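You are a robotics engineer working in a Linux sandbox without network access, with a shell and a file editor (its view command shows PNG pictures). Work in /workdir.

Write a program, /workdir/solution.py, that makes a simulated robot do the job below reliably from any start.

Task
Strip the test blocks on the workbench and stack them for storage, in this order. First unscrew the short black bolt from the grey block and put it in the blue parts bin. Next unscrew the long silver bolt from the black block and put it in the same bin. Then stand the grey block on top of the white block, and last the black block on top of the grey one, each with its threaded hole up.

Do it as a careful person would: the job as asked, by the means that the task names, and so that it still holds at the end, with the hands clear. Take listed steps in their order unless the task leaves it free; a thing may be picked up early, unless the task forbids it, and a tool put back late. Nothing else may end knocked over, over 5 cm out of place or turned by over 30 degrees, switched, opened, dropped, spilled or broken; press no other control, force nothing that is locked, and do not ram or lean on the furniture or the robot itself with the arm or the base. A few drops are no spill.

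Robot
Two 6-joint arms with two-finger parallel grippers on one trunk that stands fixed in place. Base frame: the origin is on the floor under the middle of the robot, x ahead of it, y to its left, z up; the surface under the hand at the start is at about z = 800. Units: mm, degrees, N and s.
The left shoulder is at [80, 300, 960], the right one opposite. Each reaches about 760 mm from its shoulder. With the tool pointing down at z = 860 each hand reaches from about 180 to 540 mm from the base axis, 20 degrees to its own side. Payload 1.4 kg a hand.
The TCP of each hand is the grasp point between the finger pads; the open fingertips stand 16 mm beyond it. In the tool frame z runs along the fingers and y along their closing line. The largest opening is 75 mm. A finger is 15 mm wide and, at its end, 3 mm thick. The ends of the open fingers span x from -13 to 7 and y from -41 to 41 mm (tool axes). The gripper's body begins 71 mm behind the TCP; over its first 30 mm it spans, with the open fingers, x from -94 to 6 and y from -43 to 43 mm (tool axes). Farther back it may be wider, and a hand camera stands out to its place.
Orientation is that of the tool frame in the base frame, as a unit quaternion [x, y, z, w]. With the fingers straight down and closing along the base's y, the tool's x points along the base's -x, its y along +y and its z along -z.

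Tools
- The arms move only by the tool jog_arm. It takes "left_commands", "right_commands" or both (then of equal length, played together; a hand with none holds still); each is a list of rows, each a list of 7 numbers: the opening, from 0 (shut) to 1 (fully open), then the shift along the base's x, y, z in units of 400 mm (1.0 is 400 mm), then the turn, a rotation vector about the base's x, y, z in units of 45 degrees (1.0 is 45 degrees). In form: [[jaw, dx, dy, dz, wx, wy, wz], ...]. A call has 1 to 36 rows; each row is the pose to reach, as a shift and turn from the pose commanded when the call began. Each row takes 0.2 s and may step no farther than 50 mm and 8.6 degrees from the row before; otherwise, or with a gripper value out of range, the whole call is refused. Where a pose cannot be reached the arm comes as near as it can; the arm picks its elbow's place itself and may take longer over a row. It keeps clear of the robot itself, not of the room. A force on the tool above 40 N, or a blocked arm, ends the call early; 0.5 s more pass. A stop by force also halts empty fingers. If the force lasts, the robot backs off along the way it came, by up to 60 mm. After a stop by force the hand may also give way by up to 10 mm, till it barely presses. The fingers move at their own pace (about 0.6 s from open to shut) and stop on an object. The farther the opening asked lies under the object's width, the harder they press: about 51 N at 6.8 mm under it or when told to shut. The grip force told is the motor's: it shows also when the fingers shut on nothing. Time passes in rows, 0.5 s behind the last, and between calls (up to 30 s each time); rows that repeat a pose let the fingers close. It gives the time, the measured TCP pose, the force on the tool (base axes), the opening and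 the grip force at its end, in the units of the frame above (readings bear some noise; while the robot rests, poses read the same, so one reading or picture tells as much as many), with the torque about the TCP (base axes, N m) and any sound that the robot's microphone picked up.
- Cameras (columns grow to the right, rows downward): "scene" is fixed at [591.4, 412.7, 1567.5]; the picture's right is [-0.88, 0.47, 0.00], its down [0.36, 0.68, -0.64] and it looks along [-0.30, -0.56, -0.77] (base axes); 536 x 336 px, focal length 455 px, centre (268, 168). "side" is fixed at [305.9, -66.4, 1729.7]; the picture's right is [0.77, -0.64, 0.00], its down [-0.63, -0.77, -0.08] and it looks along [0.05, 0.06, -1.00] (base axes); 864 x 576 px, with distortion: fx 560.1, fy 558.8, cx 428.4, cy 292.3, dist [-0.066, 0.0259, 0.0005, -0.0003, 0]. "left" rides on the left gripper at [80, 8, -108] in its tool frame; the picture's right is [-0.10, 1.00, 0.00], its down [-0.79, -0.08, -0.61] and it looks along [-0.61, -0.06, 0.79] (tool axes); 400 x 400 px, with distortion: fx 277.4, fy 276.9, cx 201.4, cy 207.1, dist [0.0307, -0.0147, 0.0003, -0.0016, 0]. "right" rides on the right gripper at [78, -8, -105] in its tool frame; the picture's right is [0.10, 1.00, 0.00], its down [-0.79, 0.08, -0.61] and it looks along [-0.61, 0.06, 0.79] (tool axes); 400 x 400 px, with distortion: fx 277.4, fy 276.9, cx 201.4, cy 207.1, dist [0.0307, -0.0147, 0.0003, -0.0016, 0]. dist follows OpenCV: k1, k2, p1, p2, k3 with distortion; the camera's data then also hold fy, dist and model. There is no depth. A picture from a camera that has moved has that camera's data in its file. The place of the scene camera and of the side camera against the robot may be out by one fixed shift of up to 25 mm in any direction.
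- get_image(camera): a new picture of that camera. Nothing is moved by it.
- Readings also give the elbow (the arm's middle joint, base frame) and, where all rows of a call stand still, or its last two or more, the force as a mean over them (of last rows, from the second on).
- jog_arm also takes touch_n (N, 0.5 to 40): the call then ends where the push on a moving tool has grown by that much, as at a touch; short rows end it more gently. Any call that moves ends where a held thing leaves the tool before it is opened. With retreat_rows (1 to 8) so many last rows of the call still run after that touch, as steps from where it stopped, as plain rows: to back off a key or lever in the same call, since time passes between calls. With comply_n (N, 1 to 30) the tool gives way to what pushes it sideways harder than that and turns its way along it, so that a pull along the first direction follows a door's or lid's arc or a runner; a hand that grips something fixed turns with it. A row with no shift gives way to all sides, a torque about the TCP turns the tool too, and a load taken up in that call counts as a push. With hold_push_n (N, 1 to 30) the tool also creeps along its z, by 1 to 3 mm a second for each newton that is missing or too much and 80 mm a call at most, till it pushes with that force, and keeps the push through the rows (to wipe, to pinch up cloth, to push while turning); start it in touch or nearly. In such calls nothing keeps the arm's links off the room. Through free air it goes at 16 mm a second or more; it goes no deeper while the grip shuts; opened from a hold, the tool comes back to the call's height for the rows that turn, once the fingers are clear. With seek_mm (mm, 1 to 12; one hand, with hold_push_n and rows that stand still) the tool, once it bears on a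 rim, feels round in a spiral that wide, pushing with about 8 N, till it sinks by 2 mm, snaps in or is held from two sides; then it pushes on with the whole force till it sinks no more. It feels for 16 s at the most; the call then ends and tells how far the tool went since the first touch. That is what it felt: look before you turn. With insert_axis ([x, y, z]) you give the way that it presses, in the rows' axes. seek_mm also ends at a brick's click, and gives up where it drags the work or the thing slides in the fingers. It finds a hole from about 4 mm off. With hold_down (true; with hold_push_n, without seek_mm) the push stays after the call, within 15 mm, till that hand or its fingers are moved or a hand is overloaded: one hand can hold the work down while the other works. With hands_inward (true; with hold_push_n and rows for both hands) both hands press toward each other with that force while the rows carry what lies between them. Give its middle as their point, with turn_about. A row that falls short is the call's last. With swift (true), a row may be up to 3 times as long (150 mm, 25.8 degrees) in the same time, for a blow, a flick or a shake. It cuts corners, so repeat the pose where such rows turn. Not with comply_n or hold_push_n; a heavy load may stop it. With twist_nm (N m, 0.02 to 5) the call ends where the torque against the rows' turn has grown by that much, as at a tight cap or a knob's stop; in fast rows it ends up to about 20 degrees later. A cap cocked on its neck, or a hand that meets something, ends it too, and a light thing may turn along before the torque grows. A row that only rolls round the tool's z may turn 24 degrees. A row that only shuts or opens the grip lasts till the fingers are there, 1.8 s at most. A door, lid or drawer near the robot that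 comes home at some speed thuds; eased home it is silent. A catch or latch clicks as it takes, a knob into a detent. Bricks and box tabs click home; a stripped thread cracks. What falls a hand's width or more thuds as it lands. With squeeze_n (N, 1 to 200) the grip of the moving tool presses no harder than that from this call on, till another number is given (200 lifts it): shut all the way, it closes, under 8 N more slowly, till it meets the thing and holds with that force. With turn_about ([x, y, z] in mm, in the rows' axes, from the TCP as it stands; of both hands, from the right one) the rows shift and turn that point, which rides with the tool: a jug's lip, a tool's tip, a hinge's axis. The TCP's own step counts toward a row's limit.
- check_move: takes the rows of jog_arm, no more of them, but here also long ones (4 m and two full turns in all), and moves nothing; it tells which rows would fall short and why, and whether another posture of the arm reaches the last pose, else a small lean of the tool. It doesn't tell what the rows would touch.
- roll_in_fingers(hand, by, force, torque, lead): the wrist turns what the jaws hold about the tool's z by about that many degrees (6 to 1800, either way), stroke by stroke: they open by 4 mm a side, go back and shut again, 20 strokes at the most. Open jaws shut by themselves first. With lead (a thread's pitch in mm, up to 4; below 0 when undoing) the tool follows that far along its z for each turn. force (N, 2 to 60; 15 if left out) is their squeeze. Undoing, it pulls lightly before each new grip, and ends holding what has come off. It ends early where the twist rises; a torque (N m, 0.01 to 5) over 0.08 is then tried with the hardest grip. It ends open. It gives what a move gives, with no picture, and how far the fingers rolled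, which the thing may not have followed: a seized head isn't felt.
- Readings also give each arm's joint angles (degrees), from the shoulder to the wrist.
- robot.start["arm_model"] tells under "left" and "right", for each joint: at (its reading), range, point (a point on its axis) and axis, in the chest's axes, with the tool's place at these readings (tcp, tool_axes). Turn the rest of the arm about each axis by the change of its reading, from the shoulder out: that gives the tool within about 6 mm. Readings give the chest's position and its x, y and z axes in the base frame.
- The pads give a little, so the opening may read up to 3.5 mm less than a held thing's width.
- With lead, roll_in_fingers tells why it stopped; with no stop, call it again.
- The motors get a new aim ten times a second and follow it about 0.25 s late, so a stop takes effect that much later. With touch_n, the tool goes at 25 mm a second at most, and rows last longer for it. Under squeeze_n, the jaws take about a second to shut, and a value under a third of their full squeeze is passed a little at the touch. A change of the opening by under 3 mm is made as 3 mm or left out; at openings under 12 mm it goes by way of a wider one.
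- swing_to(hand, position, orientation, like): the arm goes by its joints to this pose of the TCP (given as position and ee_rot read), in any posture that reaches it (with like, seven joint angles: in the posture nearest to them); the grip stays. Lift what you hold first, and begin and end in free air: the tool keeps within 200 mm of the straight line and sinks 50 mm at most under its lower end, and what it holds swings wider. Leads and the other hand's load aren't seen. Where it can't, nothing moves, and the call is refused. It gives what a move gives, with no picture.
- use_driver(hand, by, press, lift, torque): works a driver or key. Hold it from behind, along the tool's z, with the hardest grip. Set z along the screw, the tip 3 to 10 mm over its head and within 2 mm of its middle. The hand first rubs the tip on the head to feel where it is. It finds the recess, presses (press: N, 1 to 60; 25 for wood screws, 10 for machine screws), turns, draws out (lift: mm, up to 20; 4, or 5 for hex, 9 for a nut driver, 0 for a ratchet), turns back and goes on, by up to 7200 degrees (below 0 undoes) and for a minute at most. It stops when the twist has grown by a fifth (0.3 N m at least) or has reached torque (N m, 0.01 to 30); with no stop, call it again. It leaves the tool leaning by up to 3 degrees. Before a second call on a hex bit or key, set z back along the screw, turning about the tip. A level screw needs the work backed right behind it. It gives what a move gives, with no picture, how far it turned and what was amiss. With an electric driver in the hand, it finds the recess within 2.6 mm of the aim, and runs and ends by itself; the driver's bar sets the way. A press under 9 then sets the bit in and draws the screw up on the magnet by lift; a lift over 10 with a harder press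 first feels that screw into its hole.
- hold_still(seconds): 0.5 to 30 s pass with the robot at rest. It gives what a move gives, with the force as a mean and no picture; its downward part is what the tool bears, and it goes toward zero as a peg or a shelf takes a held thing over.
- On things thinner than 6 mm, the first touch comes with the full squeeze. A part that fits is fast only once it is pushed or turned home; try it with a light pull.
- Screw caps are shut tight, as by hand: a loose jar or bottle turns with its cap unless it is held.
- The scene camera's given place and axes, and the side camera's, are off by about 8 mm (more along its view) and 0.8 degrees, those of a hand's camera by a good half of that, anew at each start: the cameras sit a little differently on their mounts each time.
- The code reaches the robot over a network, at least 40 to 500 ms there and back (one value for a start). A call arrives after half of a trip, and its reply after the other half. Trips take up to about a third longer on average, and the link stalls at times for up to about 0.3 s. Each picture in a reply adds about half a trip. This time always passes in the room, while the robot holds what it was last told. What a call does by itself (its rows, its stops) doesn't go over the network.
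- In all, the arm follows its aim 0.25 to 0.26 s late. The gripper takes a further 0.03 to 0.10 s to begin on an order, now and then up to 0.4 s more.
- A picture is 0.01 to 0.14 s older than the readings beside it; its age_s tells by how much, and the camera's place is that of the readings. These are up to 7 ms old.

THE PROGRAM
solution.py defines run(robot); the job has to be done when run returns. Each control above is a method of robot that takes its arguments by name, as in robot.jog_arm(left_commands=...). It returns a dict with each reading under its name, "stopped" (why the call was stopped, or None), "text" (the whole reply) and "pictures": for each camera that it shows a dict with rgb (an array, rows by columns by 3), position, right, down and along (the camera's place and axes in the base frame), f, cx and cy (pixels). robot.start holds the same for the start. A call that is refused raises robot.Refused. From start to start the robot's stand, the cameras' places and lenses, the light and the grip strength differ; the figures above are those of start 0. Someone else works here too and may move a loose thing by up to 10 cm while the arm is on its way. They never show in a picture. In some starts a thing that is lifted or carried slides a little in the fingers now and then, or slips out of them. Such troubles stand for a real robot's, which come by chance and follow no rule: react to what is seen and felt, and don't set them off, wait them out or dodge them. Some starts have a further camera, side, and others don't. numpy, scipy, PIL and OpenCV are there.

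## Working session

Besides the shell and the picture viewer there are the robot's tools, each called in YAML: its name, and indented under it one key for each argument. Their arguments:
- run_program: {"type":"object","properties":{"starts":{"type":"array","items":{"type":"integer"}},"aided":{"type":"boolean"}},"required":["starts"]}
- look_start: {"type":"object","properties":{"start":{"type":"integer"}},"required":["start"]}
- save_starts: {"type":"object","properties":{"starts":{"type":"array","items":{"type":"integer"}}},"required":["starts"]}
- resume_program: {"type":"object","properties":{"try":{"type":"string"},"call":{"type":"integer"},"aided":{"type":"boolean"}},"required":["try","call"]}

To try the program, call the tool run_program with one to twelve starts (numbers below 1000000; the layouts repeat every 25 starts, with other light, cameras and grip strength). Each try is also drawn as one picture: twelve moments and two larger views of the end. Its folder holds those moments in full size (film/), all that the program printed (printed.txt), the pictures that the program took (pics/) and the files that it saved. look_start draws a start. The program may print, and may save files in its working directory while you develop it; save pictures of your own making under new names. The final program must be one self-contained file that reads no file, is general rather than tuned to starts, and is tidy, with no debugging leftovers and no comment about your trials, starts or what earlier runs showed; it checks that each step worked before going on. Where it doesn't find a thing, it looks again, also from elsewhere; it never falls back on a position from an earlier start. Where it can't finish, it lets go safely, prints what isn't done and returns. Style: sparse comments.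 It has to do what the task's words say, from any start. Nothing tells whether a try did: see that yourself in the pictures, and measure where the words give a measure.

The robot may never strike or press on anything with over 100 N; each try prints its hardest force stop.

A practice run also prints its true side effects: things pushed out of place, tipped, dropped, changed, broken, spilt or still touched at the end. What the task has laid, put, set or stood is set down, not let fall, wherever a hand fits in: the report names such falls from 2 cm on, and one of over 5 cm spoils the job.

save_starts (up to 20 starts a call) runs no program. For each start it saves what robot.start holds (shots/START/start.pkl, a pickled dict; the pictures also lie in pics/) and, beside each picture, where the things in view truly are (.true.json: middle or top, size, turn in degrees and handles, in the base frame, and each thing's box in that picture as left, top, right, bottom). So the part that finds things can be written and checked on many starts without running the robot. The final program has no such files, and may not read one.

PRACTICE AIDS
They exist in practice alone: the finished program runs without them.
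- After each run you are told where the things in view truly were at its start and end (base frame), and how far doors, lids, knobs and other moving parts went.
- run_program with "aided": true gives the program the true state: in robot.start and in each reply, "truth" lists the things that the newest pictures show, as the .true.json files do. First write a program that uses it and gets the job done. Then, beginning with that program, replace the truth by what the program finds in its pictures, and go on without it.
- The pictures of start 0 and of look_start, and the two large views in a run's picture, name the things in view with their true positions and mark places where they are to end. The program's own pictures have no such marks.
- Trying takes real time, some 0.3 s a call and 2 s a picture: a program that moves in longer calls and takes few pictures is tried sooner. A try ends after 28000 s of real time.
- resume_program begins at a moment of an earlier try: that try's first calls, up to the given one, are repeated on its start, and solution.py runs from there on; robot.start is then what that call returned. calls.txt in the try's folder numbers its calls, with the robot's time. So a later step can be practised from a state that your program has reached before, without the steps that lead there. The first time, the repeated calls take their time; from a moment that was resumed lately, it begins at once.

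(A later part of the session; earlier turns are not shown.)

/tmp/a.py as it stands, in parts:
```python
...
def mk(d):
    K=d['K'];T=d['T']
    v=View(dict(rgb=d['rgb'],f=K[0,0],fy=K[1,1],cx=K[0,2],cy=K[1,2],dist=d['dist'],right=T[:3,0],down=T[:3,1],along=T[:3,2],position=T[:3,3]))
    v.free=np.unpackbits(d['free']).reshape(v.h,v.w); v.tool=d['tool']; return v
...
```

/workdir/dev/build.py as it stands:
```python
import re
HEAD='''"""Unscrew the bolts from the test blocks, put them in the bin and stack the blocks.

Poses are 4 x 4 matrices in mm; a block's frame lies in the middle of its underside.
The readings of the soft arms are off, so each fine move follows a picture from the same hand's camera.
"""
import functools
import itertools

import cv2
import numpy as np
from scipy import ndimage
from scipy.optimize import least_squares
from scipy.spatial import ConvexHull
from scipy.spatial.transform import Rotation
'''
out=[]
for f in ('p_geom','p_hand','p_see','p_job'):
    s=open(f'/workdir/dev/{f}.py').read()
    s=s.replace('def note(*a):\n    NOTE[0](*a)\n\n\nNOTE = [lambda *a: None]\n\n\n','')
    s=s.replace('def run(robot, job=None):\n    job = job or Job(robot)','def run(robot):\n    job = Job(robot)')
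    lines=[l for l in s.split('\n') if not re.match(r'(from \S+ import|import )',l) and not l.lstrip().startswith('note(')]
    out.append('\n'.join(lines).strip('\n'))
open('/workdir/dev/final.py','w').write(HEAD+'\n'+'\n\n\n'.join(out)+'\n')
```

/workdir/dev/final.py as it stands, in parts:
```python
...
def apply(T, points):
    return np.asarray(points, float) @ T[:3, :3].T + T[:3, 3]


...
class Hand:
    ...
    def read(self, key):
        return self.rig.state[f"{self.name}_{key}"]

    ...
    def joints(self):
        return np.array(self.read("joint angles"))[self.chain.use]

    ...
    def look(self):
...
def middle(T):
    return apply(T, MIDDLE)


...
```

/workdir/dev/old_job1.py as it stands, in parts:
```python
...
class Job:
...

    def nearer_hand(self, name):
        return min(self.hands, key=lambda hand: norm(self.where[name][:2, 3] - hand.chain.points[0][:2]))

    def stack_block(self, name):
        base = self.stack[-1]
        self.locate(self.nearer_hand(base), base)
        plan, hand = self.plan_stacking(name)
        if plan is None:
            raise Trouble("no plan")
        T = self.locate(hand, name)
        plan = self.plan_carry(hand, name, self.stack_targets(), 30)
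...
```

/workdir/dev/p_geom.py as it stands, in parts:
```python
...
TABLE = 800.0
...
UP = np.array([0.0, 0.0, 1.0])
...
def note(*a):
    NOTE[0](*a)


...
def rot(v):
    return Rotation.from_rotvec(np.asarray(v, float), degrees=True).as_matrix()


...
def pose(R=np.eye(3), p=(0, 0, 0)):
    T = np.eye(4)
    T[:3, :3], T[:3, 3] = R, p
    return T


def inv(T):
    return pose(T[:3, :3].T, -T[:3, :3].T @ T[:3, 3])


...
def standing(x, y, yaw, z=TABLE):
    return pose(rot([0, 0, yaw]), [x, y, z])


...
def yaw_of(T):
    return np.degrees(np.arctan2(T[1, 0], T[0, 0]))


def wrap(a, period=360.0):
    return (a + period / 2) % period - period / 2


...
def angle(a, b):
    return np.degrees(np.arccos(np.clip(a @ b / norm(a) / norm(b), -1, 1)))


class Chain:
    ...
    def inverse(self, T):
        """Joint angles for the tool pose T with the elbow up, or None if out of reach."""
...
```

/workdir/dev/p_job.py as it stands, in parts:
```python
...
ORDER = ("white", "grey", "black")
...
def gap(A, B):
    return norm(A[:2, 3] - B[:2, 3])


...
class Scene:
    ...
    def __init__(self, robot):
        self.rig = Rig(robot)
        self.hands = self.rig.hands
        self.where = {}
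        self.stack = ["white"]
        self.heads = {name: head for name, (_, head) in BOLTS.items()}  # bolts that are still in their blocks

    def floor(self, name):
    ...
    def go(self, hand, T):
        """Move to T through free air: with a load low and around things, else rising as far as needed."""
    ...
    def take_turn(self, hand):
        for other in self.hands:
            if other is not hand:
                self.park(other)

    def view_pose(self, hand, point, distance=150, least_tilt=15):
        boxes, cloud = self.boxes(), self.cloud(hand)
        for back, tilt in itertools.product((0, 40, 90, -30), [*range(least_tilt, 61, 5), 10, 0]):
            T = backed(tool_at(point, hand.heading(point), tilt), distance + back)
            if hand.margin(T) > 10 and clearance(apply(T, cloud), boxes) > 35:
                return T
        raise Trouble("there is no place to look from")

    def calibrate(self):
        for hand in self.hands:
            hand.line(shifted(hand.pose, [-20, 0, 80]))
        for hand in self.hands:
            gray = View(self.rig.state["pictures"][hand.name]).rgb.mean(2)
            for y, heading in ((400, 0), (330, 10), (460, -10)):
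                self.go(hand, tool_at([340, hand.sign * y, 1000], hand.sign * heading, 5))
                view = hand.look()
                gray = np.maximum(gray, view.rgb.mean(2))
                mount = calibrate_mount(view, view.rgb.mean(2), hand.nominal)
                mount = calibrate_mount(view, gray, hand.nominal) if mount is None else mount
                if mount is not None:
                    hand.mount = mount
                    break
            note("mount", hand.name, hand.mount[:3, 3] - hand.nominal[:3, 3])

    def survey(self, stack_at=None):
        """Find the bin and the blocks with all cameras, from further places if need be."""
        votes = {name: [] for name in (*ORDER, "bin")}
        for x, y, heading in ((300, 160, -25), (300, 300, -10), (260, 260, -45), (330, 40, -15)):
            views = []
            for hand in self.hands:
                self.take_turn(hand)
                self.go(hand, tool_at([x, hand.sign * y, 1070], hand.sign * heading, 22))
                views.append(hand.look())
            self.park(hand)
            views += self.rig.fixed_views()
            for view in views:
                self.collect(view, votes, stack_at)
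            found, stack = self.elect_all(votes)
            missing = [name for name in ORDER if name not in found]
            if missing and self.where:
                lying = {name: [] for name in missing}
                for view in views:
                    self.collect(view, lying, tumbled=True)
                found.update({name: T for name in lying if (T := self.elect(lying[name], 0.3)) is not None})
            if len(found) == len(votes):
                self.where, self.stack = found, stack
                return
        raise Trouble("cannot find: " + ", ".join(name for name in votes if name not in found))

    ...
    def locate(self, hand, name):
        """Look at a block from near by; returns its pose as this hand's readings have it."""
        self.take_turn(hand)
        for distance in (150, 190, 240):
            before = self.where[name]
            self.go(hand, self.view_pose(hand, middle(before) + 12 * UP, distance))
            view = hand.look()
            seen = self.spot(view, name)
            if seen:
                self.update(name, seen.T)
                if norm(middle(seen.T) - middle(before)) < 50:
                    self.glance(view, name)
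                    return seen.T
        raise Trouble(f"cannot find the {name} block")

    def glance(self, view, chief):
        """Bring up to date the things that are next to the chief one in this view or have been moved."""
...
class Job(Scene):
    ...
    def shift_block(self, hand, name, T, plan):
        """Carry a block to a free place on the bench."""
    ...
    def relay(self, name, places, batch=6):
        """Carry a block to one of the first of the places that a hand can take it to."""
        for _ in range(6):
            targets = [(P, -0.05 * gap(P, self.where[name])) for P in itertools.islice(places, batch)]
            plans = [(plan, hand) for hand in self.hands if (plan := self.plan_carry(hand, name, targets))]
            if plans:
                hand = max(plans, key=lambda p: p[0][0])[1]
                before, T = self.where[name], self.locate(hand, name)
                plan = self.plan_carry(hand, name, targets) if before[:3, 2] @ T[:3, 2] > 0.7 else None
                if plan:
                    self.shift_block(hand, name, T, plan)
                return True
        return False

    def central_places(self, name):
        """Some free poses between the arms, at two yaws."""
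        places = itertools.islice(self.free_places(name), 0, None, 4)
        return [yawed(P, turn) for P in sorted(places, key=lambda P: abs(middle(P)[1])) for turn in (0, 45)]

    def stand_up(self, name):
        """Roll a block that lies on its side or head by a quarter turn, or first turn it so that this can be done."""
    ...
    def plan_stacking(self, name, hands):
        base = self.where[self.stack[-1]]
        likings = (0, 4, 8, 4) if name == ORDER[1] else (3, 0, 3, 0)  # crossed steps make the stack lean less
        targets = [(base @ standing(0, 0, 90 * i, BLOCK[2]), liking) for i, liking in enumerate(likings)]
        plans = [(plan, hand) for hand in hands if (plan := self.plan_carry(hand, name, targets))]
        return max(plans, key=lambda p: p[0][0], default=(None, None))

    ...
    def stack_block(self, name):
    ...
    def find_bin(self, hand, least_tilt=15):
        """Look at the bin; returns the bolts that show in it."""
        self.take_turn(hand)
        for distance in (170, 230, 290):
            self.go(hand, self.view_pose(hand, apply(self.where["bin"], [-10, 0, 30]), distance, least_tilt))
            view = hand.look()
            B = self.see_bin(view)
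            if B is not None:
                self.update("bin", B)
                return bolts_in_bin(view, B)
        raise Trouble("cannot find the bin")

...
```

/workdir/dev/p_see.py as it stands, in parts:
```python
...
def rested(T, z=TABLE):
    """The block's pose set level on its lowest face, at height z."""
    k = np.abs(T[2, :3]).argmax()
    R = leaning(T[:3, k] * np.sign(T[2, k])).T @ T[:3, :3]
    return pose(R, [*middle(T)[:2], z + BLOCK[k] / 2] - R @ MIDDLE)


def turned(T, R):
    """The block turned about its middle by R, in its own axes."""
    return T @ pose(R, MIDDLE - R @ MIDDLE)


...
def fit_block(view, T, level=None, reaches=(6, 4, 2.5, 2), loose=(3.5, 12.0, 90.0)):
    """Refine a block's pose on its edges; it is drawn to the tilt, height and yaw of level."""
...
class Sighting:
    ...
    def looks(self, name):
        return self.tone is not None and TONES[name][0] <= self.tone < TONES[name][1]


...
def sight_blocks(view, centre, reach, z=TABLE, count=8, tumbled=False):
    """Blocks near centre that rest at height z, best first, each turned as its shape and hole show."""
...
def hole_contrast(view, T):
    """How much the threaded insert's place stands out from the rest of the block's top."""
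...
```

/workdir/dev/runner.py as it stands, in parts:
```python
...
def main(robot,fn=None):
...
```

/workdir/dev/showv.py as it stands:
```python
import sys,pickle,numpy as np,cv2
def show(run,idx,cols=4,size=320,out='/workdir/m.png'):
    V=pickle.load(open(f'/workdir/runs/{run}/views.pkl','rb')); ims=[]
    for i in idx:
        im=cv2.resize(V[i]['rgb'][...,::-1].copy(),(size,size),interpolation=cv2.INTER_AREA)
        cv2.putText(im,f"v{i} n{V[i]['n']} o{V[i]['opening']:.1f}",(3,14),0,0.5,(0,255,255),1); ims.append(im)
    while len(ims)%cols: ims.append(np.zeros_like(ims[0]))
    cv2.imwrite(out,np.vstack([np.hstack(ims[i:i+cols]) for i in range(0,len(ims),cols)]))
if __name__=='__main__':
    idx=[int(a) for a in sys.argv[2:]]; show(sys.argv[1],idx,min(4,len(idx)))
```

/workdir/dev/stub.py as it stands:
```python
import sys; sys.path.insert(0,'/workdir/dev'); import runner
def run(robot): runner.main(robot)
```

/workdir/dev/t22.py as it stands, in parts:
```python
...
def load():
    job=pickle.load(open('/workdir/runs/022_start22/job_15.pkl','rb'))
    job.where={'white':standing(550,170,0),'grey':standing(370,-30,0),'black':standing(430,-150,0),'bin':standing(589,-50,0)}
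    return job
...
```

```bash
cd /workdir; cat > /tmp/e.py <<'E'
import sys,pickle,glob; sys.path.insert(0,'/workdir/dev')
from p_job import *
from multiprocessing import Pool
f=sorted(glob.glob('/workdir/runs/024_start30/job_*.pkl'),key=lambda f:int(f.split('_')[-1][:-4]))[-1]
def one(a):
    x,y,yaw=a
    job=pickle.load(open(f,'rb'))
    for i,n in enumerate(job.stack): job.where[n]=standing(x,y,yaw,TABLE+67*i)
    job.where['black']=standing(400,-30,0)
    plan,hand=job.plan_stacking('black',job.hands)
    return '     - ' if plan is None else f"{hand.name[0]}{plan[0]:3.0f}/{angle((plan[3]@plan[1])[:3,2],-UP):2.0f}"
if __name__=='__main__':
    xs=range(530,660,20)
    with Pool(8) as p:
        for yaw in (0,20):
            for y in (70,120,170,220,270):
                print(yaw,y,*p.map(one,[(x,y,yaw) for x in xs]))
    print(list(xs))
E
python /tmp/e.py; grep -n "" runs/029_start213008/calls.txt | wc -l; ls runs/029_start213008/pics | grep png | tail -32 | tr '\n' ' '
```

```text
0 70 l 44/35 l 44/35 l 44/40 l 43/45 l 42/50 l 42/50 l 35/55
0 120 l 44/35 l 44/35 l 44/35 l 44/40 l 43/45 l 43/45 l 42/50
0 170 l 45/30 l 45/30 l 44/35 l 44/35 l 44/40 l 43/45 l 42/50
0 220 l 45/30 l 45/30 l 45/30 l 44/35 l 44/40 l 44/40 l 43/45
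0 270 l 45/30 l 45/30 l 45/30 l 44/35 l 44/35 l 44/40 l 43/45
20 70 l 47/45 l 47/45 l 45/50 l 42/50 l 35/55      -       - 
20 120 l 47/45 l 45/50 l 45/50 l 43/45 l 42/50 l 36/50 l 32/55
20 170 l 45/50 l 44/35 l 44/40 l 44/40 l 43/45 l 42/50 l 40/50
20 220 l 44/35 l 44/35 l 44/35 l 44/35 l 44/40 l 43/45 l 42/50
20 270 l 45/30 l 44/35 l 44/35 l 44/35 l 44/40 l 43/45 l 43/45
[530, 550, 570, 590, 610, 630, 650]
503
434_left.png 463_left.png 467_right.png 469_side.png 470_scene.png 472_left.png 475_right.png 477_side.png 478_scene.png 480_left.png 483_right.png 485_side.png 486_scene.png 488_left.png 491_right.png 493_side.png 494_scene.png 496_left.png 499_right.png 501_side.png 502_scene.png 504_left.png 506_left.png 508_left.png 513_left.png 520_left.png 528_left.png 530_left.png 533_left.png 535_left.png 538_left.png 550_left.png 
```

```bash
cd /workdir; ls runs/029_start213008/pics | grep png | tail -44 | head -13 | tr '\n' ' '; python - <<'E'
import cv2,numpy as np
d='/workdir/runs/029_start213008/pics/'
n='434_left 463_left 467_right 472_left 475_right 480_left 483_right 488_left 491_right 496_left 499_right 506_left'.split()
ims=[]
for k in n:
    im=cv2.resize(cv2.imread(d+k+'.png'),(260,260),interpolation=cv2.INTER_AREA); cv2.putText(im,k,(3,14),0,0.5,(0,255,255),1); ims.append(im)
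cv2.imwrite('/workdir/m.png',np.vstack([np.hstack(ims[i:i+4]) for i in (0,4,8)]))
E
```

```text
377_left.png 380_left.png 382_left.png 386_left.png 399_left.png 401_left.png 403_left.png 405_left.png 410_left.png 418_left.png 428_left.png 430_left.png 434_left.png 
```

View /workdir/m.png

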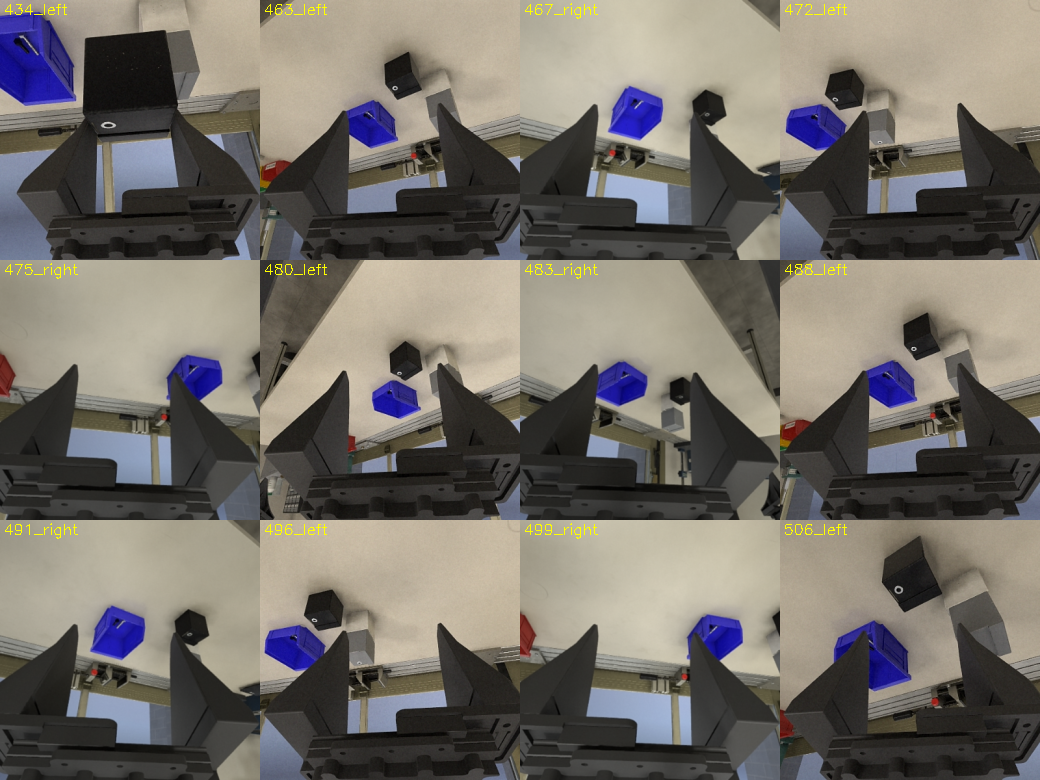

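```bash
cd /workdir/dev; cp final.py final_v1.py; python - <<'E'
def edit(f,*pairs):
    s=open(f).read()
    for a,b in pairs:
        assert s.count(a)==1,(a,s.count(a))
        s=s.replace(a,b)
    open(f,'w').write(s)
edit('p_job.py',
('''        self.where = {}
        self.stack = ["white"]
''','''        self.where = {}
        self.rough = set()  # blocks that were last seen from afar
        self.stack = ["white"]
'''),
('''    def calibrate(self):
''','''    def nearer_hand(self, name):
        return max(self.hands, key=lambda hand: hand.sign * self.where[name][1, 3])

    def look_at(self, hand, point, distance, least_tilt=15):
        self.take_turn(hand)
        self.go(hand, self.view_pose(hand, point, distance, least_tilt))
        return hand.look()

    def calibrate(self):
'''),
('''        votes = {name: [] for name in (*ORDER, "bin")}
        for x, y, heading in ((300, 160, -25), (300, 300, -10), (260, 260, -45), (330, 40, -15)):
            views = []
''','''        votes, missing = {name: [] for name in (*ORDER, "bin")}, []
        for x, y, heading in ((300, 160, -25), (300, 300, -10), (260, 260, -45), (330, 40, -15)):
            views = [self.look_at(self.nearer_hand(name), middle(self.where[name]), 200)
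                     for name in missing if name in self.where and name not in self.stack[:-1]]
'''),
('''                self.where, self.stack = found, stack
''','''                self.where, self.stack, self.rough = found, stack, set(ORDER)
'''),
('''        self.take_turn(hand)
        for distance in (150, 190, 240):
            before = self.where[name]
            self.go(hand, self.view_pose(hand, middle(before) + 12 * UP, distance))
            view = hand.look()
''','''        for distance in (150, 190, 240):
            before = self.where[name]
            view = self.look_at(hand, middle(before) + 12 * UP, distance)
'''),
('''                    self.glance(view, name)
                    return seen.T
''','''                    self.glance(view, name)
                    self.rough.discard(name)
                    return seen.T
'''),
('''        """Carry a block to one of the first of the places that a hand can take it to."""
''','''        """Work toward carrying a block to one of the first of the places; returns False if there is no way."""
'''),
('''                    self.shift_block(hand, name, T, plan)
                return True
        return False
''','''                    self.shift_block(hand, name, T, plan)
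                return True
        if name not in self.rough:
            return False
        hand, top = self.nearer_hand(name), self.stack[-1]
        if top != name and gap(self.where[top], self.where[name]) < 160:
            self.locate(hand, top)
        self.locate(hand, name)
        return True
'''),
('''        self.take_turn(hand)
        for distance in (170, 230, 290):
            self.go(hand, self.view_pose(hand, apply(self.where["bin"], [-10, 0, 30]), distance, least_tilt))
            view = hand.look()
''','''        for distance in (170, 230, 290):
            view = self.look_at(hand, apply(self.where["bin"], [-10, 0, 30]), distance, least_tilt)
'''),
('''        self.take_turn(hand)
        self.go(hand, self.view_pose(hand, point, 150, 0))
        view, found = hand.look(), []
''','''        view, found = self.look_at(hand, point, 150, 0), []
'''),
('def view_pose(self, hand, point, distance=150, least_tilt=15):','def view_pose(self, hand, point, distance, least_tilt):'),
)
E
python build.py; cp stub.py ../solution.py; grep -n "view_pose" final.py
```

```text
926:    def view_pose(self, hand, point, distance, least_tilt):
939:        self.go(hand, self.view_pose(hand, point, distance, least_tilt))
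```

run_program:
  starts: [213008,107012,151001]
  aided: true

```text
start 213008: the program ran to its end; ended at 754 s after 405 calls; force stops 0; side effects: none; picture: runs/030_start213008/film.png
truly, at the start (base frame, mm): test block middle [430.0, 50.0, 834.0], turned -90.0 degrees; short bolt middle [422.0, 32.0, 870.0], turned -90.0 degrees; parts bin middle [589.0, -50.0, 838.0], turned -90.0 degrees; test block middle [430.0, -150.0, 834.0], turned -90.0 degrees; long bolt middle [422.0, -168.0, 880.0], turned -90.0 degrees; test block middle [550.0, 170.0, 834.0], turned -90.0 degrees; dowel pin middle [572.0, -629.0, 831.0], turned -90.0 degrees; dowel pin middle [572.0, -657.0, 831.0], turned -90.0 degrees; dowel pin middle [572.0, -685.0, 831.0], turned -90.0 degrees; pin rack middle [572.0, -685.0, 811.0], turned -90.0 degrees
truly, at the end (base frame, mm): test block middle [552.0, 170.0, 901.0], turned 1.0 degrees; short bolt middle [577.0, -60.0, 808.0], turned 91.0 degrees; parts bin middle [592.0, -49.0, 838.0], turned -90.0 degrees; test block middle [553.0, 167.0, 967.0], turned 2.0 degrees; long bolt middle [577.0, -46.0, 807.0], turned -179.0 degrees; test block middle [550.0, 170.0, 834.0], turned -90.0 degrees; dowel pin middle [572.0, -629.0, 831.0], turned -90.0 degrees; dowel pin middle [572.0, -657.0, 831.0], turned -90.0 degrees
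truly, parts that move: vise release button slides from 0 (shut) to 6 (open) mm: -0 at the start, -0 to -0 on the way, -0 at the end; vise handle turns from 0 (shut) to 360 (open) degrees: 0 at the start, 0 to 0 on the way, 0 at the end; vise jaw slides from 0 (shut) to 97 (open) mm: 61.6 at the start, 61.6 to 61.6 on the way, 61.6 at the end
Done.

start 107012: the program ran to its end; ended at 2766 s after 794 calls; force stops 0; side effects: none; picture: runs/030_start107012/film.png
truly, at the start (base frame, mm): test block middle [430.0, 0.0, 834.0], turned -90.0 degrees; short bolt middle [422.0, -18.0, 870.0], turned -90.0 degrees; parts bin middle [589.0, -100.0, 838.0], turned -90.0 degrees; test block middle [430.0, -200.0, 834.0], turned -90.0 degrees; long bolt middle [422.0, -218.0, 880.0], turned -90.0 degrees; test block middle [550.0, 120.0, 834.0], turned -90.0 degrees
truly, at the end (base frame, mm): test block middle [557.0, 119.0, 901.0], turned -1.0 degrees; short bolt middle [591.0, -110.0, 808.0], turned 101.0 degrees; parts bin middle [590.0, -100.0, 838.0], turned -90.0 degrees; test block middle [441.0, -204.0, 834.0], turned -128.0 degrees; long bolt middle [572.0, -105.0, 807.0], turned 108.0 degrees; test block middle [550.0, 120.0, 834.0], turned -90.0 degrees
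truly, parts that move: vise release button slides from 0 (shut) to 6 (open) mm: -0 at the start, -0 to -0 on the way, -0 at the end; vise handle turns from 0 (shut) to 360 (open) degrees: 0 at the start, 0 to 0 on the way, 0 at the end; vise jaw slides from 0 (shut) to 97 (open) mm: 61.6 at the start, 61.6 to 61.6 on the way, 61.6 at the end
Trouble while stacking the black block: the left hand is held up
Trouble while stacking the black block: cannot find: white
Trouble while stacking the black block: cannot find: white
Trouble while stacking the black block: cannot find: white
Trouble while stacking the black block: cannot find: white
Trouble while stacking the black block: cannot find: white
Trouble while stacking the black block: cannot find: white
Trouble while stacking the black block: cannot find: white
Trouble while stacking the black block: cannot find: white
Trouble while stacking the black block: cannot find: white
Trouble while stacking the black block: cannot find: white
Trouble while stacking the black block: cannot find: white
Not done: stacking the black block, and all that comes after it

start 151001: the program ran to its end; ended at 883 s after 446 calls; force stops 0; side effects: none; picture: runs/030_start151001/film.png
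truly, at the start (base frame, mm): test block middle [430.0, 0.0, 834.0], turned -90.0 degrees; short bolt middle [422.0, -18.0, 870.0], turned -90.0 degrees; parts bin middle [589.0, -100.0, 838.0], turned -90.0 degrees; test block middle [430.0, -200.0, 834.0], turned -90.0 degrees; long bolt middle [422.0, -218.0, 880.0], turned -90.0 degrees; test block middle [550.0, 120.0, 834.0], turned -90.0 degrees; dowel pin middle [572.0, -679.0, 831.0], turned -90.0 degrees
truly, at the end (base frame, mm): test block middle [552.0, 121.0, 901.0], turned -1.0 degrees; short bolt middle [592.0, -111.0, 808.0], turned 79.0 degrees; parts bin middle [591.0, -99.0, 838.0], turned -90.0 degrees; test block middle [552.0, 115.0, 967.0], turned -3.0 degrees; long bolt middle [603.0, -72.0, 807.0], turned -117.0 degrees; test block middle [550.0, 120.0, 834.0], turned -90.0 degrees; dowel pin middle [572.0, -679.0, 831.0], turned -90.0 degrees
truly, parts that move: bench scale tare button slides from 0 (shut) to 2 (open) mm: -0 at the start, -0 to -0 on the way, -0 at the end; vise release button slides from 0 (shut) to 6 (open) mm: -0 at the start, -0 to -0 on the way, -0 at the end; vise handle turns from 0 (shut) to 360 (open) degrees: 0 at the start, 0 to 0 on the way, 0 at the end; vise jaw slides from 0 (shut) to 97 (open) mm: 61.6 at the start, 61.6 to 61.6 on the way, 61.6 at the end
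Trouble while stacking the black block: the block has slid in the fingers
Done.
```

```bash
cd /workdir; f=runs/030_start107012/notes.txt; n=$(grep -n "TROUBLE" $f | head -1 | cut -d: -f1); sed -n "$((n-13)),$((n+24))p" $f | grep -v "\] go .*1080\|\] go .*1070" | cut -c1-190
```

```text
[420 903s v87] stacked 
[420 903s v87] CHECKPOINT
[420 903s v87] go left [ 499.9  136.9 1042.4] spare 64.73 2
[422 905s v88] spot grey 35 [575.2 111.4 878. ] 88.11 [-8.4 -0.3] s 0.78 1.00 0.70 0.30
[422 905s v88] go left [ 377.9 -132.7  968.4] spare 40.69 2
[424 909s v89] spot black 35 [ 456.4 -245.6  791.8] 145.67 [-0.   0.1] s 0.75 1.00 0.16 0.15
[424 909s v89] go left [ 384.6 -146.7  991. ] spare 97.13 2
[426 911s v90] spot black 35 [ 429.9 -233.8  795.8] -159.27 [-1.8 -1.1] s 0.56 1.00 0.14 0.05
[426 911s v90] spot black 140 [ 442.7 -230.6  803.3] -30.39 [ 2.3 -4.4] s 0.54 1.00 0.16 0.21
[426 911s v90] stack plan 39.40 left 50.00 61.70 -1.94
[426 911s v90] go left [ 363.1 -189.9  925.9] spare 35.49 2
[428 915s v91] track black [-2.4  2.3  5.5] -4.20 [ 4.2 -3. ] s 0.76 1.00
[433 920s v92] track black [-1.1  6.5  2.9] 3.11 [ 2.5 -2.9] s 0.68 1.00
[439 928s v92] TROUBLE the left hand is held up test[440,-204,834]y-127t0
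[450 946s v94] elect
[450 946s v94] elect 0.01[703  52 800]y106 0.14[758  -6 867]y-92 0.21[542 116 800]y-1
[450 946s v94] elect 0.44[ 448 -220  800]y-40 0.13[582  97 934]y-11 0.01[493 125 934]y-105 0.45[ 452 -220  800]y-34 0.30[ 430 -212  800]y-39 0.31[ 429 -214  800]y-38
[450 946s v94] elect 0.32[ 598 -117  800]y-1 0.38[ 588 -109  800]y4 0.23[ 575 -107  800]y-0 0.20[ 573 -105  800]y-0
[450 946s v94] elect
[458 984s v96] elect
[458 984s v96] elect 0.01[703  52 800]y106 0.14[758  -6 867]y-92 0.21[542 116 800]y-1 0.01[615 105 800]y-154 0.03[666 193 867]y-103 0.01[697 230 867]y-103 0.01[523  12 867]y51 0.22[542 116 8
[458 984s v96] elect 0.44[ 448 -220  800]y-40 0.13[582  97 934]y-11 0.01[493 125 934]y-105 0.45[ 452 -220  800]y-34 0.30[ 430 -212  800]y-39 0.31[ 429 -214  800]y-38 0.04[572 181 934]y-113 0
[458 984s v96] elect 0.32[ 598 -117  800]y-1 0.38[ 588 -109  800]y4 0.23[ 575 -107  800]y-0 0.20[ 573 -105  800]y-0 0.36[ 595 -107  800]y-4 0.39[ 561 -103  800]y5 0.24[ 575 -107  800]y-0 0.2
[458 984s v96] elect 0.01[713 119 831]y-116
[466 1026s v98] elect 0.01[ 277 -209  800]y-87
[466 1026s v98] elect 0.01[703  52 800]y106 0.14[758  -6 867]y-92 0.21[542 116 800]y-1 0.01[615 105 800]y-154 0.03[666 193 867]y-103 0.01[697 230 867]y-103 0.01[523  12 867]y51 0.22[542 116 
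```

```bash
cd /workdir; python dev/showv.py 030_start107012 89 90 91 92 88 93 95 101; grep "TRUTH" runs/030_start107012/notes.txt | tail -4 | cut -c1-150; ls runs/030_start107012 | grep job_ | tr '\n' ' '
```

```text
[402 880s v82] TRUTH test[462,63,860]y-2t7
[404 882s v83] TRUTH test[471,68,922]y-1t1
[406 884s v84] TRUTH test[530,115,950]y0t1
[408 887s v85] TRUTH test[551,118,914]y1t2
job_15.pkl job_192.pkl job_209.pkl job_355.pkl job_375.pkl job_420.pkl job_53.pkl 
```

View /workdir/m.png

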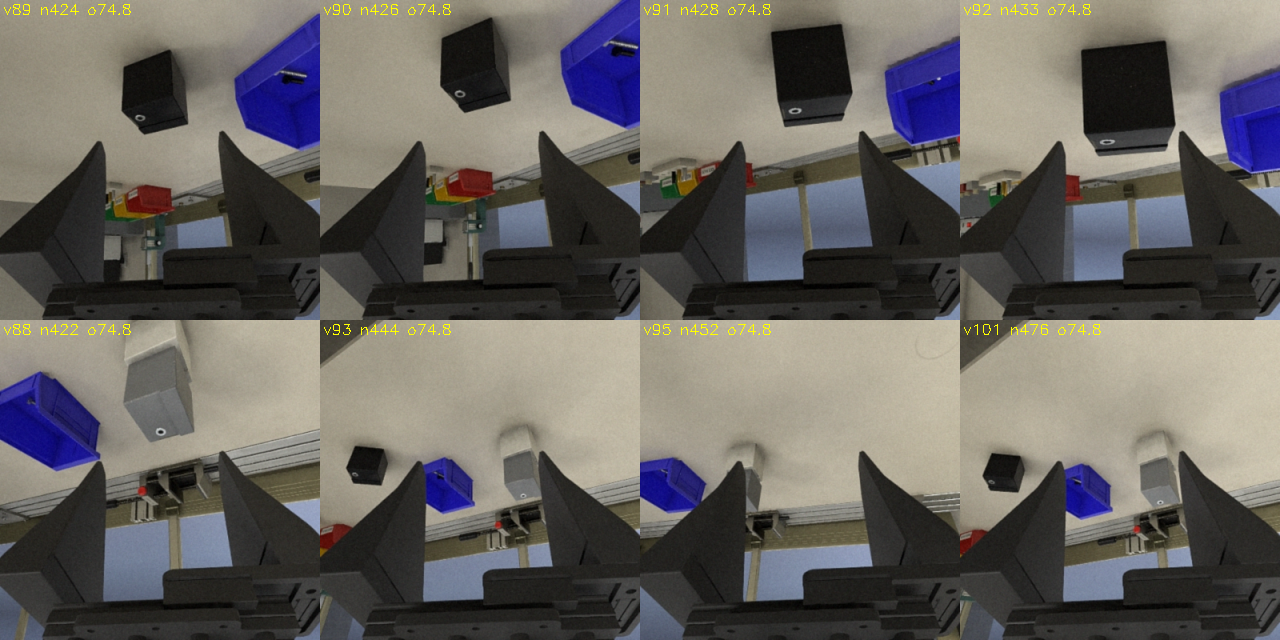

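```bash
cd /workdir; echo /workdir/runs/030_start107012/job_420.pkl > dev/resume.txt; cat > solution.py <<'E'
import sys; sys.path.insert(0,'/workdir/dev'); import runner
from p_job import *
def test(robot,job):
    old=Hand.play
    def play(self,origin,path,**k):
        try: old(self,origin,path,**k)
        finally:
            P=path[-1]; q=self.chain.inverse(P) if P[2,3]>10 else None
            note('play',len(path),P[:3,3].round(),round(angle(P[:3,2],-UP)),None if q is None else q.round(),'->',self.pose[:3,3].round(),round(angle(self.pose[:3,2],-UP)),self.joints.round(),np.round(self.read('force')))
    Hand.play=play
    try: job.stack_block('black')
    except Trouble as e: note('TROUBLE',e)
def run(robot): runner.main(robot,test)
E
```

```text
(no output)
```

resume_program:
  try: "030_start107012"
  call: 420
  aided: true

```text
start 107012: the program ran to its end; ended at 979 s after 52 calls; force stops 0; side effects: none; picture: runs/031_start107012/film.png
truly, at the start (base frame, mm): test block middle [430.0, 0.0, 834.0], turned -90.0 degrees; short bolt middle [422.0, -18.0, 870.0], turned -90.0 degrees; parts bin middle [589.0, -100.0, 838.0], turned -90.0 degrees; test block middle [430.0, -200.0, 834.0], turned -90.0 degrees; long bolt middle [422.0, -218.0, 880.0], turned -90.0 degrees; test block middle [550.0, 120.0, 834.0], turned -90.0 degrees
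truly, at the end (base frame, mm): test block middle [559.0, 119.0, 901.0], turned -1.0 degrees; short bolt middle [591.0, -110.0, 808.0], turned 101.0 degrees; parts bin middle [590.0, -100.0, 838.0], turned -90.0 degrees; test block middle [579.0, 116.0, 968.0], turned -102.0 degrees; long bolt middle [572.0, -105.0, 807.0], turned 108.0 degrees; test block middle [550.0, 120.0, 834.0], turned -90.0 degrees
truly, parts that move: vise release button slides from 0 (shut) to 6 (open) mm: -0 at the start, -0 to -0 on the way, -0 at the end; vise handle turns from 0 (shut) to 360 (open) degrees: 0 at the start, 0 to 0 on the way, 0 at the end; vise jaw slides from 0 (shut) to 97 (open) mm: 61.6 at the start, 61.6 to 61.6 on the way, 61.6 at the end
```

```bash
cd /workdir; grep -v "TRUTH\|spot\|\] go" runs/031_start107012/notes.txt | sed 's/\. */ /g' | cut -c1-150 | sed -n 4,24p
```

```text
[424 909s v1] stack plan 39 40 left 50 00 61 70 177 85
[425 911s v1] play 4 [ 367 -181 912 ] 52 [ 62 37 84 10 111 18 ] -> [ 367 -183 901 ] 51 [ 62 38 83 11 110 18 ] [ 4 -7 -0 ]
[426 911s v2] track black [ 2 4 -0 3  7 5] 2 44 [-3 1  1 6] s 0 71 1 00
[427 913s v2] play 2 [ 395 -204 890 ] 53 [ 61 46 74 11 113 18 ] -> [ 392 -203 898 ] 54 [ 62 45 75 10 113 18 ] [-4 8 -1 ]
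[428 915s v2] play 1 [ 395 -204 890 ] 53 [ 61 46 74 11 113 18 ] -> [ 395 -206 897 ] 54 [ 62 46 73 11 114 18 ] [ 1 -4 2 ]
[429 916s v2] play 1 [ 395 -204 890 ] 53 [ 61 46 74 11 113 18 ] -> [ 396 -206 896 ] 54 [ 62 46 73 11 114 18 ] [-2 2 3 ]
[430 917s v2] play 1 [ 395 -204 890 ] 53 [ 61 46 74 11 113 18 ] -> [ 396 -207 896 ] 54 [ 62 46 73 10 113 18 ] [-0 -3 4 ]
[431 917s v3] track black [-6 6  4 0 7] -0 97 [-3 2  1 4] s 0 55 1 00
[432 920s v3] play 1 [ 392 -201 889 ] 53 [ 61 45 76 9 113 17 ] -> [ 395 -206 893 ] 55 [ 61 46 75 8 113 17 ] [ 1 -6 4 ]
[433 921s v3] play 1 [ 392 -201 889 ] 53 [ 61 45 76 9 113 17 ] -> [ 392 -200 886 ] 53 [ 61 45 76 9 112 17 ] [-2 2 2 ]
[434 922s v3] play 1 [ 392 -201 889 ] 53 [ 61 45 76 9 113 17 ] -> [ 389 -194 876 ] 51 [ 61 46 76 11 112 17 ] [-1 2 0 ]
[435 924s v3] play 4 [ 417 -218 866 ] 53 [ 60 54 66 10 111 16 ] -> [ 413 -213 859 ] 52 [ 60 53 67 11 111 17 ] [-8 12 1 ]
[436 925s v3] play 1 [ 417 -218 866 ] 53 [ 60 54 66 10 111 16 ] -> [ 417 -218 866 ] 53 [ 60 54 65 11 111 17 ] [-4 7 1 ]
[437 925s v4] track black [ 0 1 11 4  2 6] -2 02 [-3 3  2 ] s 0 48 0 86
[438 928s v4] play 2 [ 436 -218 852 ] 54 [ 58 56 64 8 108 13 ] -> [ 438 -217 854 ] 54 [ 58 56 65 7 108 13 ] [-4 6 -0 ]
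[439 929s v4] play 1 [ 436 -218 852 ] 54 [ 58 56 64 8 108 13 ] -> [ 438 -219 854 ] 54 [ 58 56 64 7 108 13 ] [-3 4 1 ]
[440 930s v4] play 1 [ 436 -218 852 ] 54 [ 58 56 64 8 108 13 ] -> [ 438 -219 853 ] 54 [ 58 57 64 7 108 13 ] [-4 4 1 ]
[441 931s v4] play 1 [ 436 -218 852 ] 54 [ 58 56 64 8 108 13 ] -> [ 437 -219 852 ] 54 [ 58 56 64 7 108 13 ] [ 4 -6 0 ]
[442 933s v4] play 2 [0 0 0 ] 180 None -> [ 436 -220 852 ] 54 [ 58 57 64 7 108 13 ] [ 1 -1 2 ]
[442 933s v4] pick black 61 70 63 70 test[468,-229,834]y-137t0
[443 935s v4] play 4 [ 436 -220 882 ] 54 [ 58 54 62 12 108 13 ] -> [ 432 -215 856 ] 51 [ 58 56 62 13 108 14 ] [ 4 -6 -4 ]
```

```bash
cd /workdir; grep "held\|track grey\|TRUTH\|stacked\|spot black" runs/031_start107012/notes.txt | cut -c1-140 | tail -16; cat > /tmp/f.py <<'E'
exec(open('/tmp/a.py').read().split("V=pickle")[0])
exec("def mk"+open('/tmp/a.py').read().split("def mk")[1].split("v=mk(V[35])")[0])
V=pickle.load(open('/workdir/runs/031_start107012/views.pkl','rb'))
ims=[cv2.resize(V[i]['rgb'][20:260,80:320,::-1].copy(),(260,260)) for i in (2,3,4,5,7,8,9,10)]
ims=[(255*(im/255.)**0.6).astype('u1') for im in ims]
cv2.imwrite('/workdir/m.png',np.vstack([np.hstack(ims[:4]),np.hstack(ims[4:])]))
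E
python /tmp/f.py
```

```text
[445 938s v4] TRUTH test[465,-228,857]y-138t1
[446 938s v5] held [-0.1 -6.8 -2. ] [ 1.9 -0.1 -1. ] s 0.45 0.68 test[465,-228,857]y-138t1
[447 945s v5] TRUTH test[541,23,883]y-101t2
[448 945s v6] held [ 3.5 -5.9 -2.4] [-1.7  1.1 -1.8] s 0.53 0.81 test[541,23,883]y-101t2
[449 949s v6] TRUTH test[549,26,972]y-102t5
[450 950s v6] TRUTH test[549,30,998]y-101t7
[451 950s v7] held [-2.1  6.8  1.9] [-0.7 -0.3 -0.1] s 0.65 0.68 test[549,30,998]y-101t7
[452 952s v7] TRUTH test[553,116,1005]y-100t5
[453 952s v8] held [-2.9  2.6  3. ] [1.7 0.1 2.7] s 0.60 0.74 test[557,119,901]y-1t4 test[553,116,1005]y-100t5 test[550,120,834]y-90t0
[453 952s v8] track grey [-8.4  3.   8. ] 0.82 [-8.2 -0.6] s 0.72 0.45
[455 956s v8] TRUTH test[576,117,993]y-97t5
[458 958s v9] held [-2.9 -0.8  2.7] [-2.6  0.5 -3.8] s 0.66 0.74 test[557,119,901]y-1t4 test[577,117,994]y-97t5 test[550,120,834]y-90t0
[458 958s v9] track grey [-1.6  0.1 -2.6] -0.02 [-7.6 -0.3] s 0.62 0.38
[469 974s v9] TRUTH test[578,116,968]y-102t4
[472 978s v10] spot black 35 [571.2 112.6 946.2] 56.95 [ 4.1 -7.3] s 0.51 1.00 0.24 0.69
[472 978s v10] stacked 
```

View /workdir/m.png

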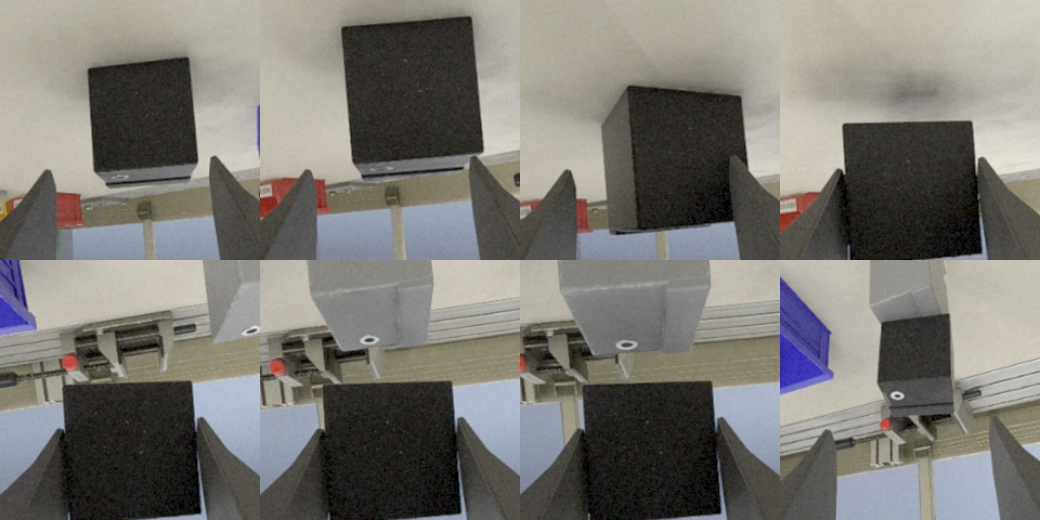

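```bash
cd /workdir; python - <<'E'
import glob,re,numpy as np,collections
rows=[]
for f in sorted(glob.glob('runs/02[124]_*/notes.txt')+glob.glob('runs/030_*/notes.txt')):
    L=open(f).read().splitlines(); tr=[]; tilt=None
    for l in L:
        w=l.split('] ',1)[-1].split()
        if w[:2]==['stack','plan']: tilt=float(w[4]); tr=[]
        if w[0]=='shift': tilt=float(w[-2]); tr=[]
        if w[0]=='track': tr.append(float(re.search(r' s ([-\d.]+)',l)[1]))
        if w[0]=='pick': rows.append((w[1],float(w[2]),tilt,float(w[3])-float(w[2]),min(tr[-3:]),tr[-1]))
G=collections.defaultdict(list)
for r in rows: G[r[0],r[1],int(r[2]>42)].append(r[2:])
for k,v in sorted(G.items()):
    v=np.array(v); print(k,len(v),'tilts',sorted(set(v[:,0].round().astype(int).tolist())),'open-w',np.percentile(v[:,1],[0,10,50,90,100]).round(1),'min score',np.sort(v[:,2])[:4],'last',np.sort(v[:,3])[:3])
E
```

```text
('black', 55.7, 0) 5 tilts [35, 40] open-w [-0.1 -0.1 -0.1  0.1  0.2] min score [0.85 0.85 0.87 0.87] last [0.85 0.85 0.87]
('black', 55.7, 1) 13 tilts [45, 50, 55] open-w [-0.1 -0.1  0.   0.2  0.2] min score [0.86 0.88 0.88 0.88] last [0.86 0.88 0.88]
('black', 61.7, 0) 9 tilts [30, 35, 40] open-w [-0.1 -0.   0.2  0.2  0.2] min score [0.86 0.86 0.86 0.87] last [0.86 0.86 0.86]
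('black', 61.7, 1) 9 tilts [45, 50] open-w [-0.1 -0.1  0.1  0.2  0.2] min score [0.71 0.82 0.88 0.91] last [0.77 0.82 0.91]
('grey', 55.7, 0) 60 tilts [23, 24, 25, 26, 27, 28, 30, 35] open-w [-0.1 -0.1  0.   0.2  0.2] min score [0.85 0.85 0.86 0.86] last [0.86 0.88 0.89]
('grey', 55.7, 1) 1 tilts [45] open-w [0.1 0.1 0.1 0.1 0.1] min score [0.87] last [0.87]
('grey', 61.7, 0) 4 tilts [25] open-w [0.  0.  0.  0.1 0.1] min score [0.83 0.9  0.91 0.93] last [0.83 0.9  0.91]
('grey', 61.7, 1) 1 tilts [43] open-w [0. 0. 0. 0. 0.] min score [0.79] last [0.79]
```

```bash
cd /workdir; grep mount runs/030_start107012/notes.txt | cut -c1-80; cat > /tmp/g.py <<'E'
exec(open('/tmp/a.py').read().split("V=pickle")[0])
exec("def mk"+open('/tmp/a.py').read().split("def mk")[1].split("v=mk(V[35])")[0])
import time
ims=[]
for run,idx in (('030_start107012',(89,90,91,92)),('031_start107012',(2,3))):
    V=pickle.load(open(f'/workdir/runs/{run}/views.pkl','rb'))
    for i in idx:
        v=mk(V[i]); S=[s for s in sight_blocks(v,[445,-225,830],60,TABLE,5) if s.looks('black')]
        T0=S[0].T; res=[]
        for turn in (0,90,180,270):
            for w in itertools.product((-8,0,8),repeat=2):
                T=turned(T0,rot([0,0,turn])); c=pose(p=middle(T)); T=c@pose(rot([*w,0]))@inv(c)@T
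                res.append(fit_block(v,T,rested(T),(9,6,4,2.5,2),(20.,40.,90.)))
        res.sort(key=lambda s:-s.score); b=res[0]
        print(run[:3],i,'spot',round(S[0].score,2),round(yaw_of(T0)),np.degrees(T0[:2,2]),'| best',*[f"{s.score:.2f} y{yaw_of(s.T):.0f} {np.degrees(s.T[:2,2])} z{s.T[2,3]:.0f} h{hole_contrast(v,s.T):.2f};" for s in (res[0],next(s for s in res if abs(wrap(yaw_of(s.T)-yaw_of(b.T)))>45))])
E
python /tmp/g.py
```

```text
[4 5s v0] mount left [-3.7  0.4  1. ]
[6 8s v1] mount right [ 2.2 -0.2  3.5]
030 89 spot 0.71 -35 [-1.8  1.3] | best 0.95 y-36 [-3.9  3.3] z819 h0.58; 0.81 y144 [-5.9  5.6] z821 h0.07;
030 90 spot 0.72 145 [-1.4  1.3] | best 0.94 y-35 [-4.1  3.2] z819 h0.61; 0.80 y144 [-5.8  5.3] z821 h0.07;
030 91 spot 0.73 -35 [ 1.8 -1. ] | best 0.97 y-35 [-1.9  1.8] z819 h0.53; 0.88 y146 [-4.1  2.9] z818 h0.08;Traceback (most recent call last):
  File "/tmp/g.py", line 9, in <module>
    T0=S[0].T; res=[]
       ~^^^
IndexError: list index out of range
```

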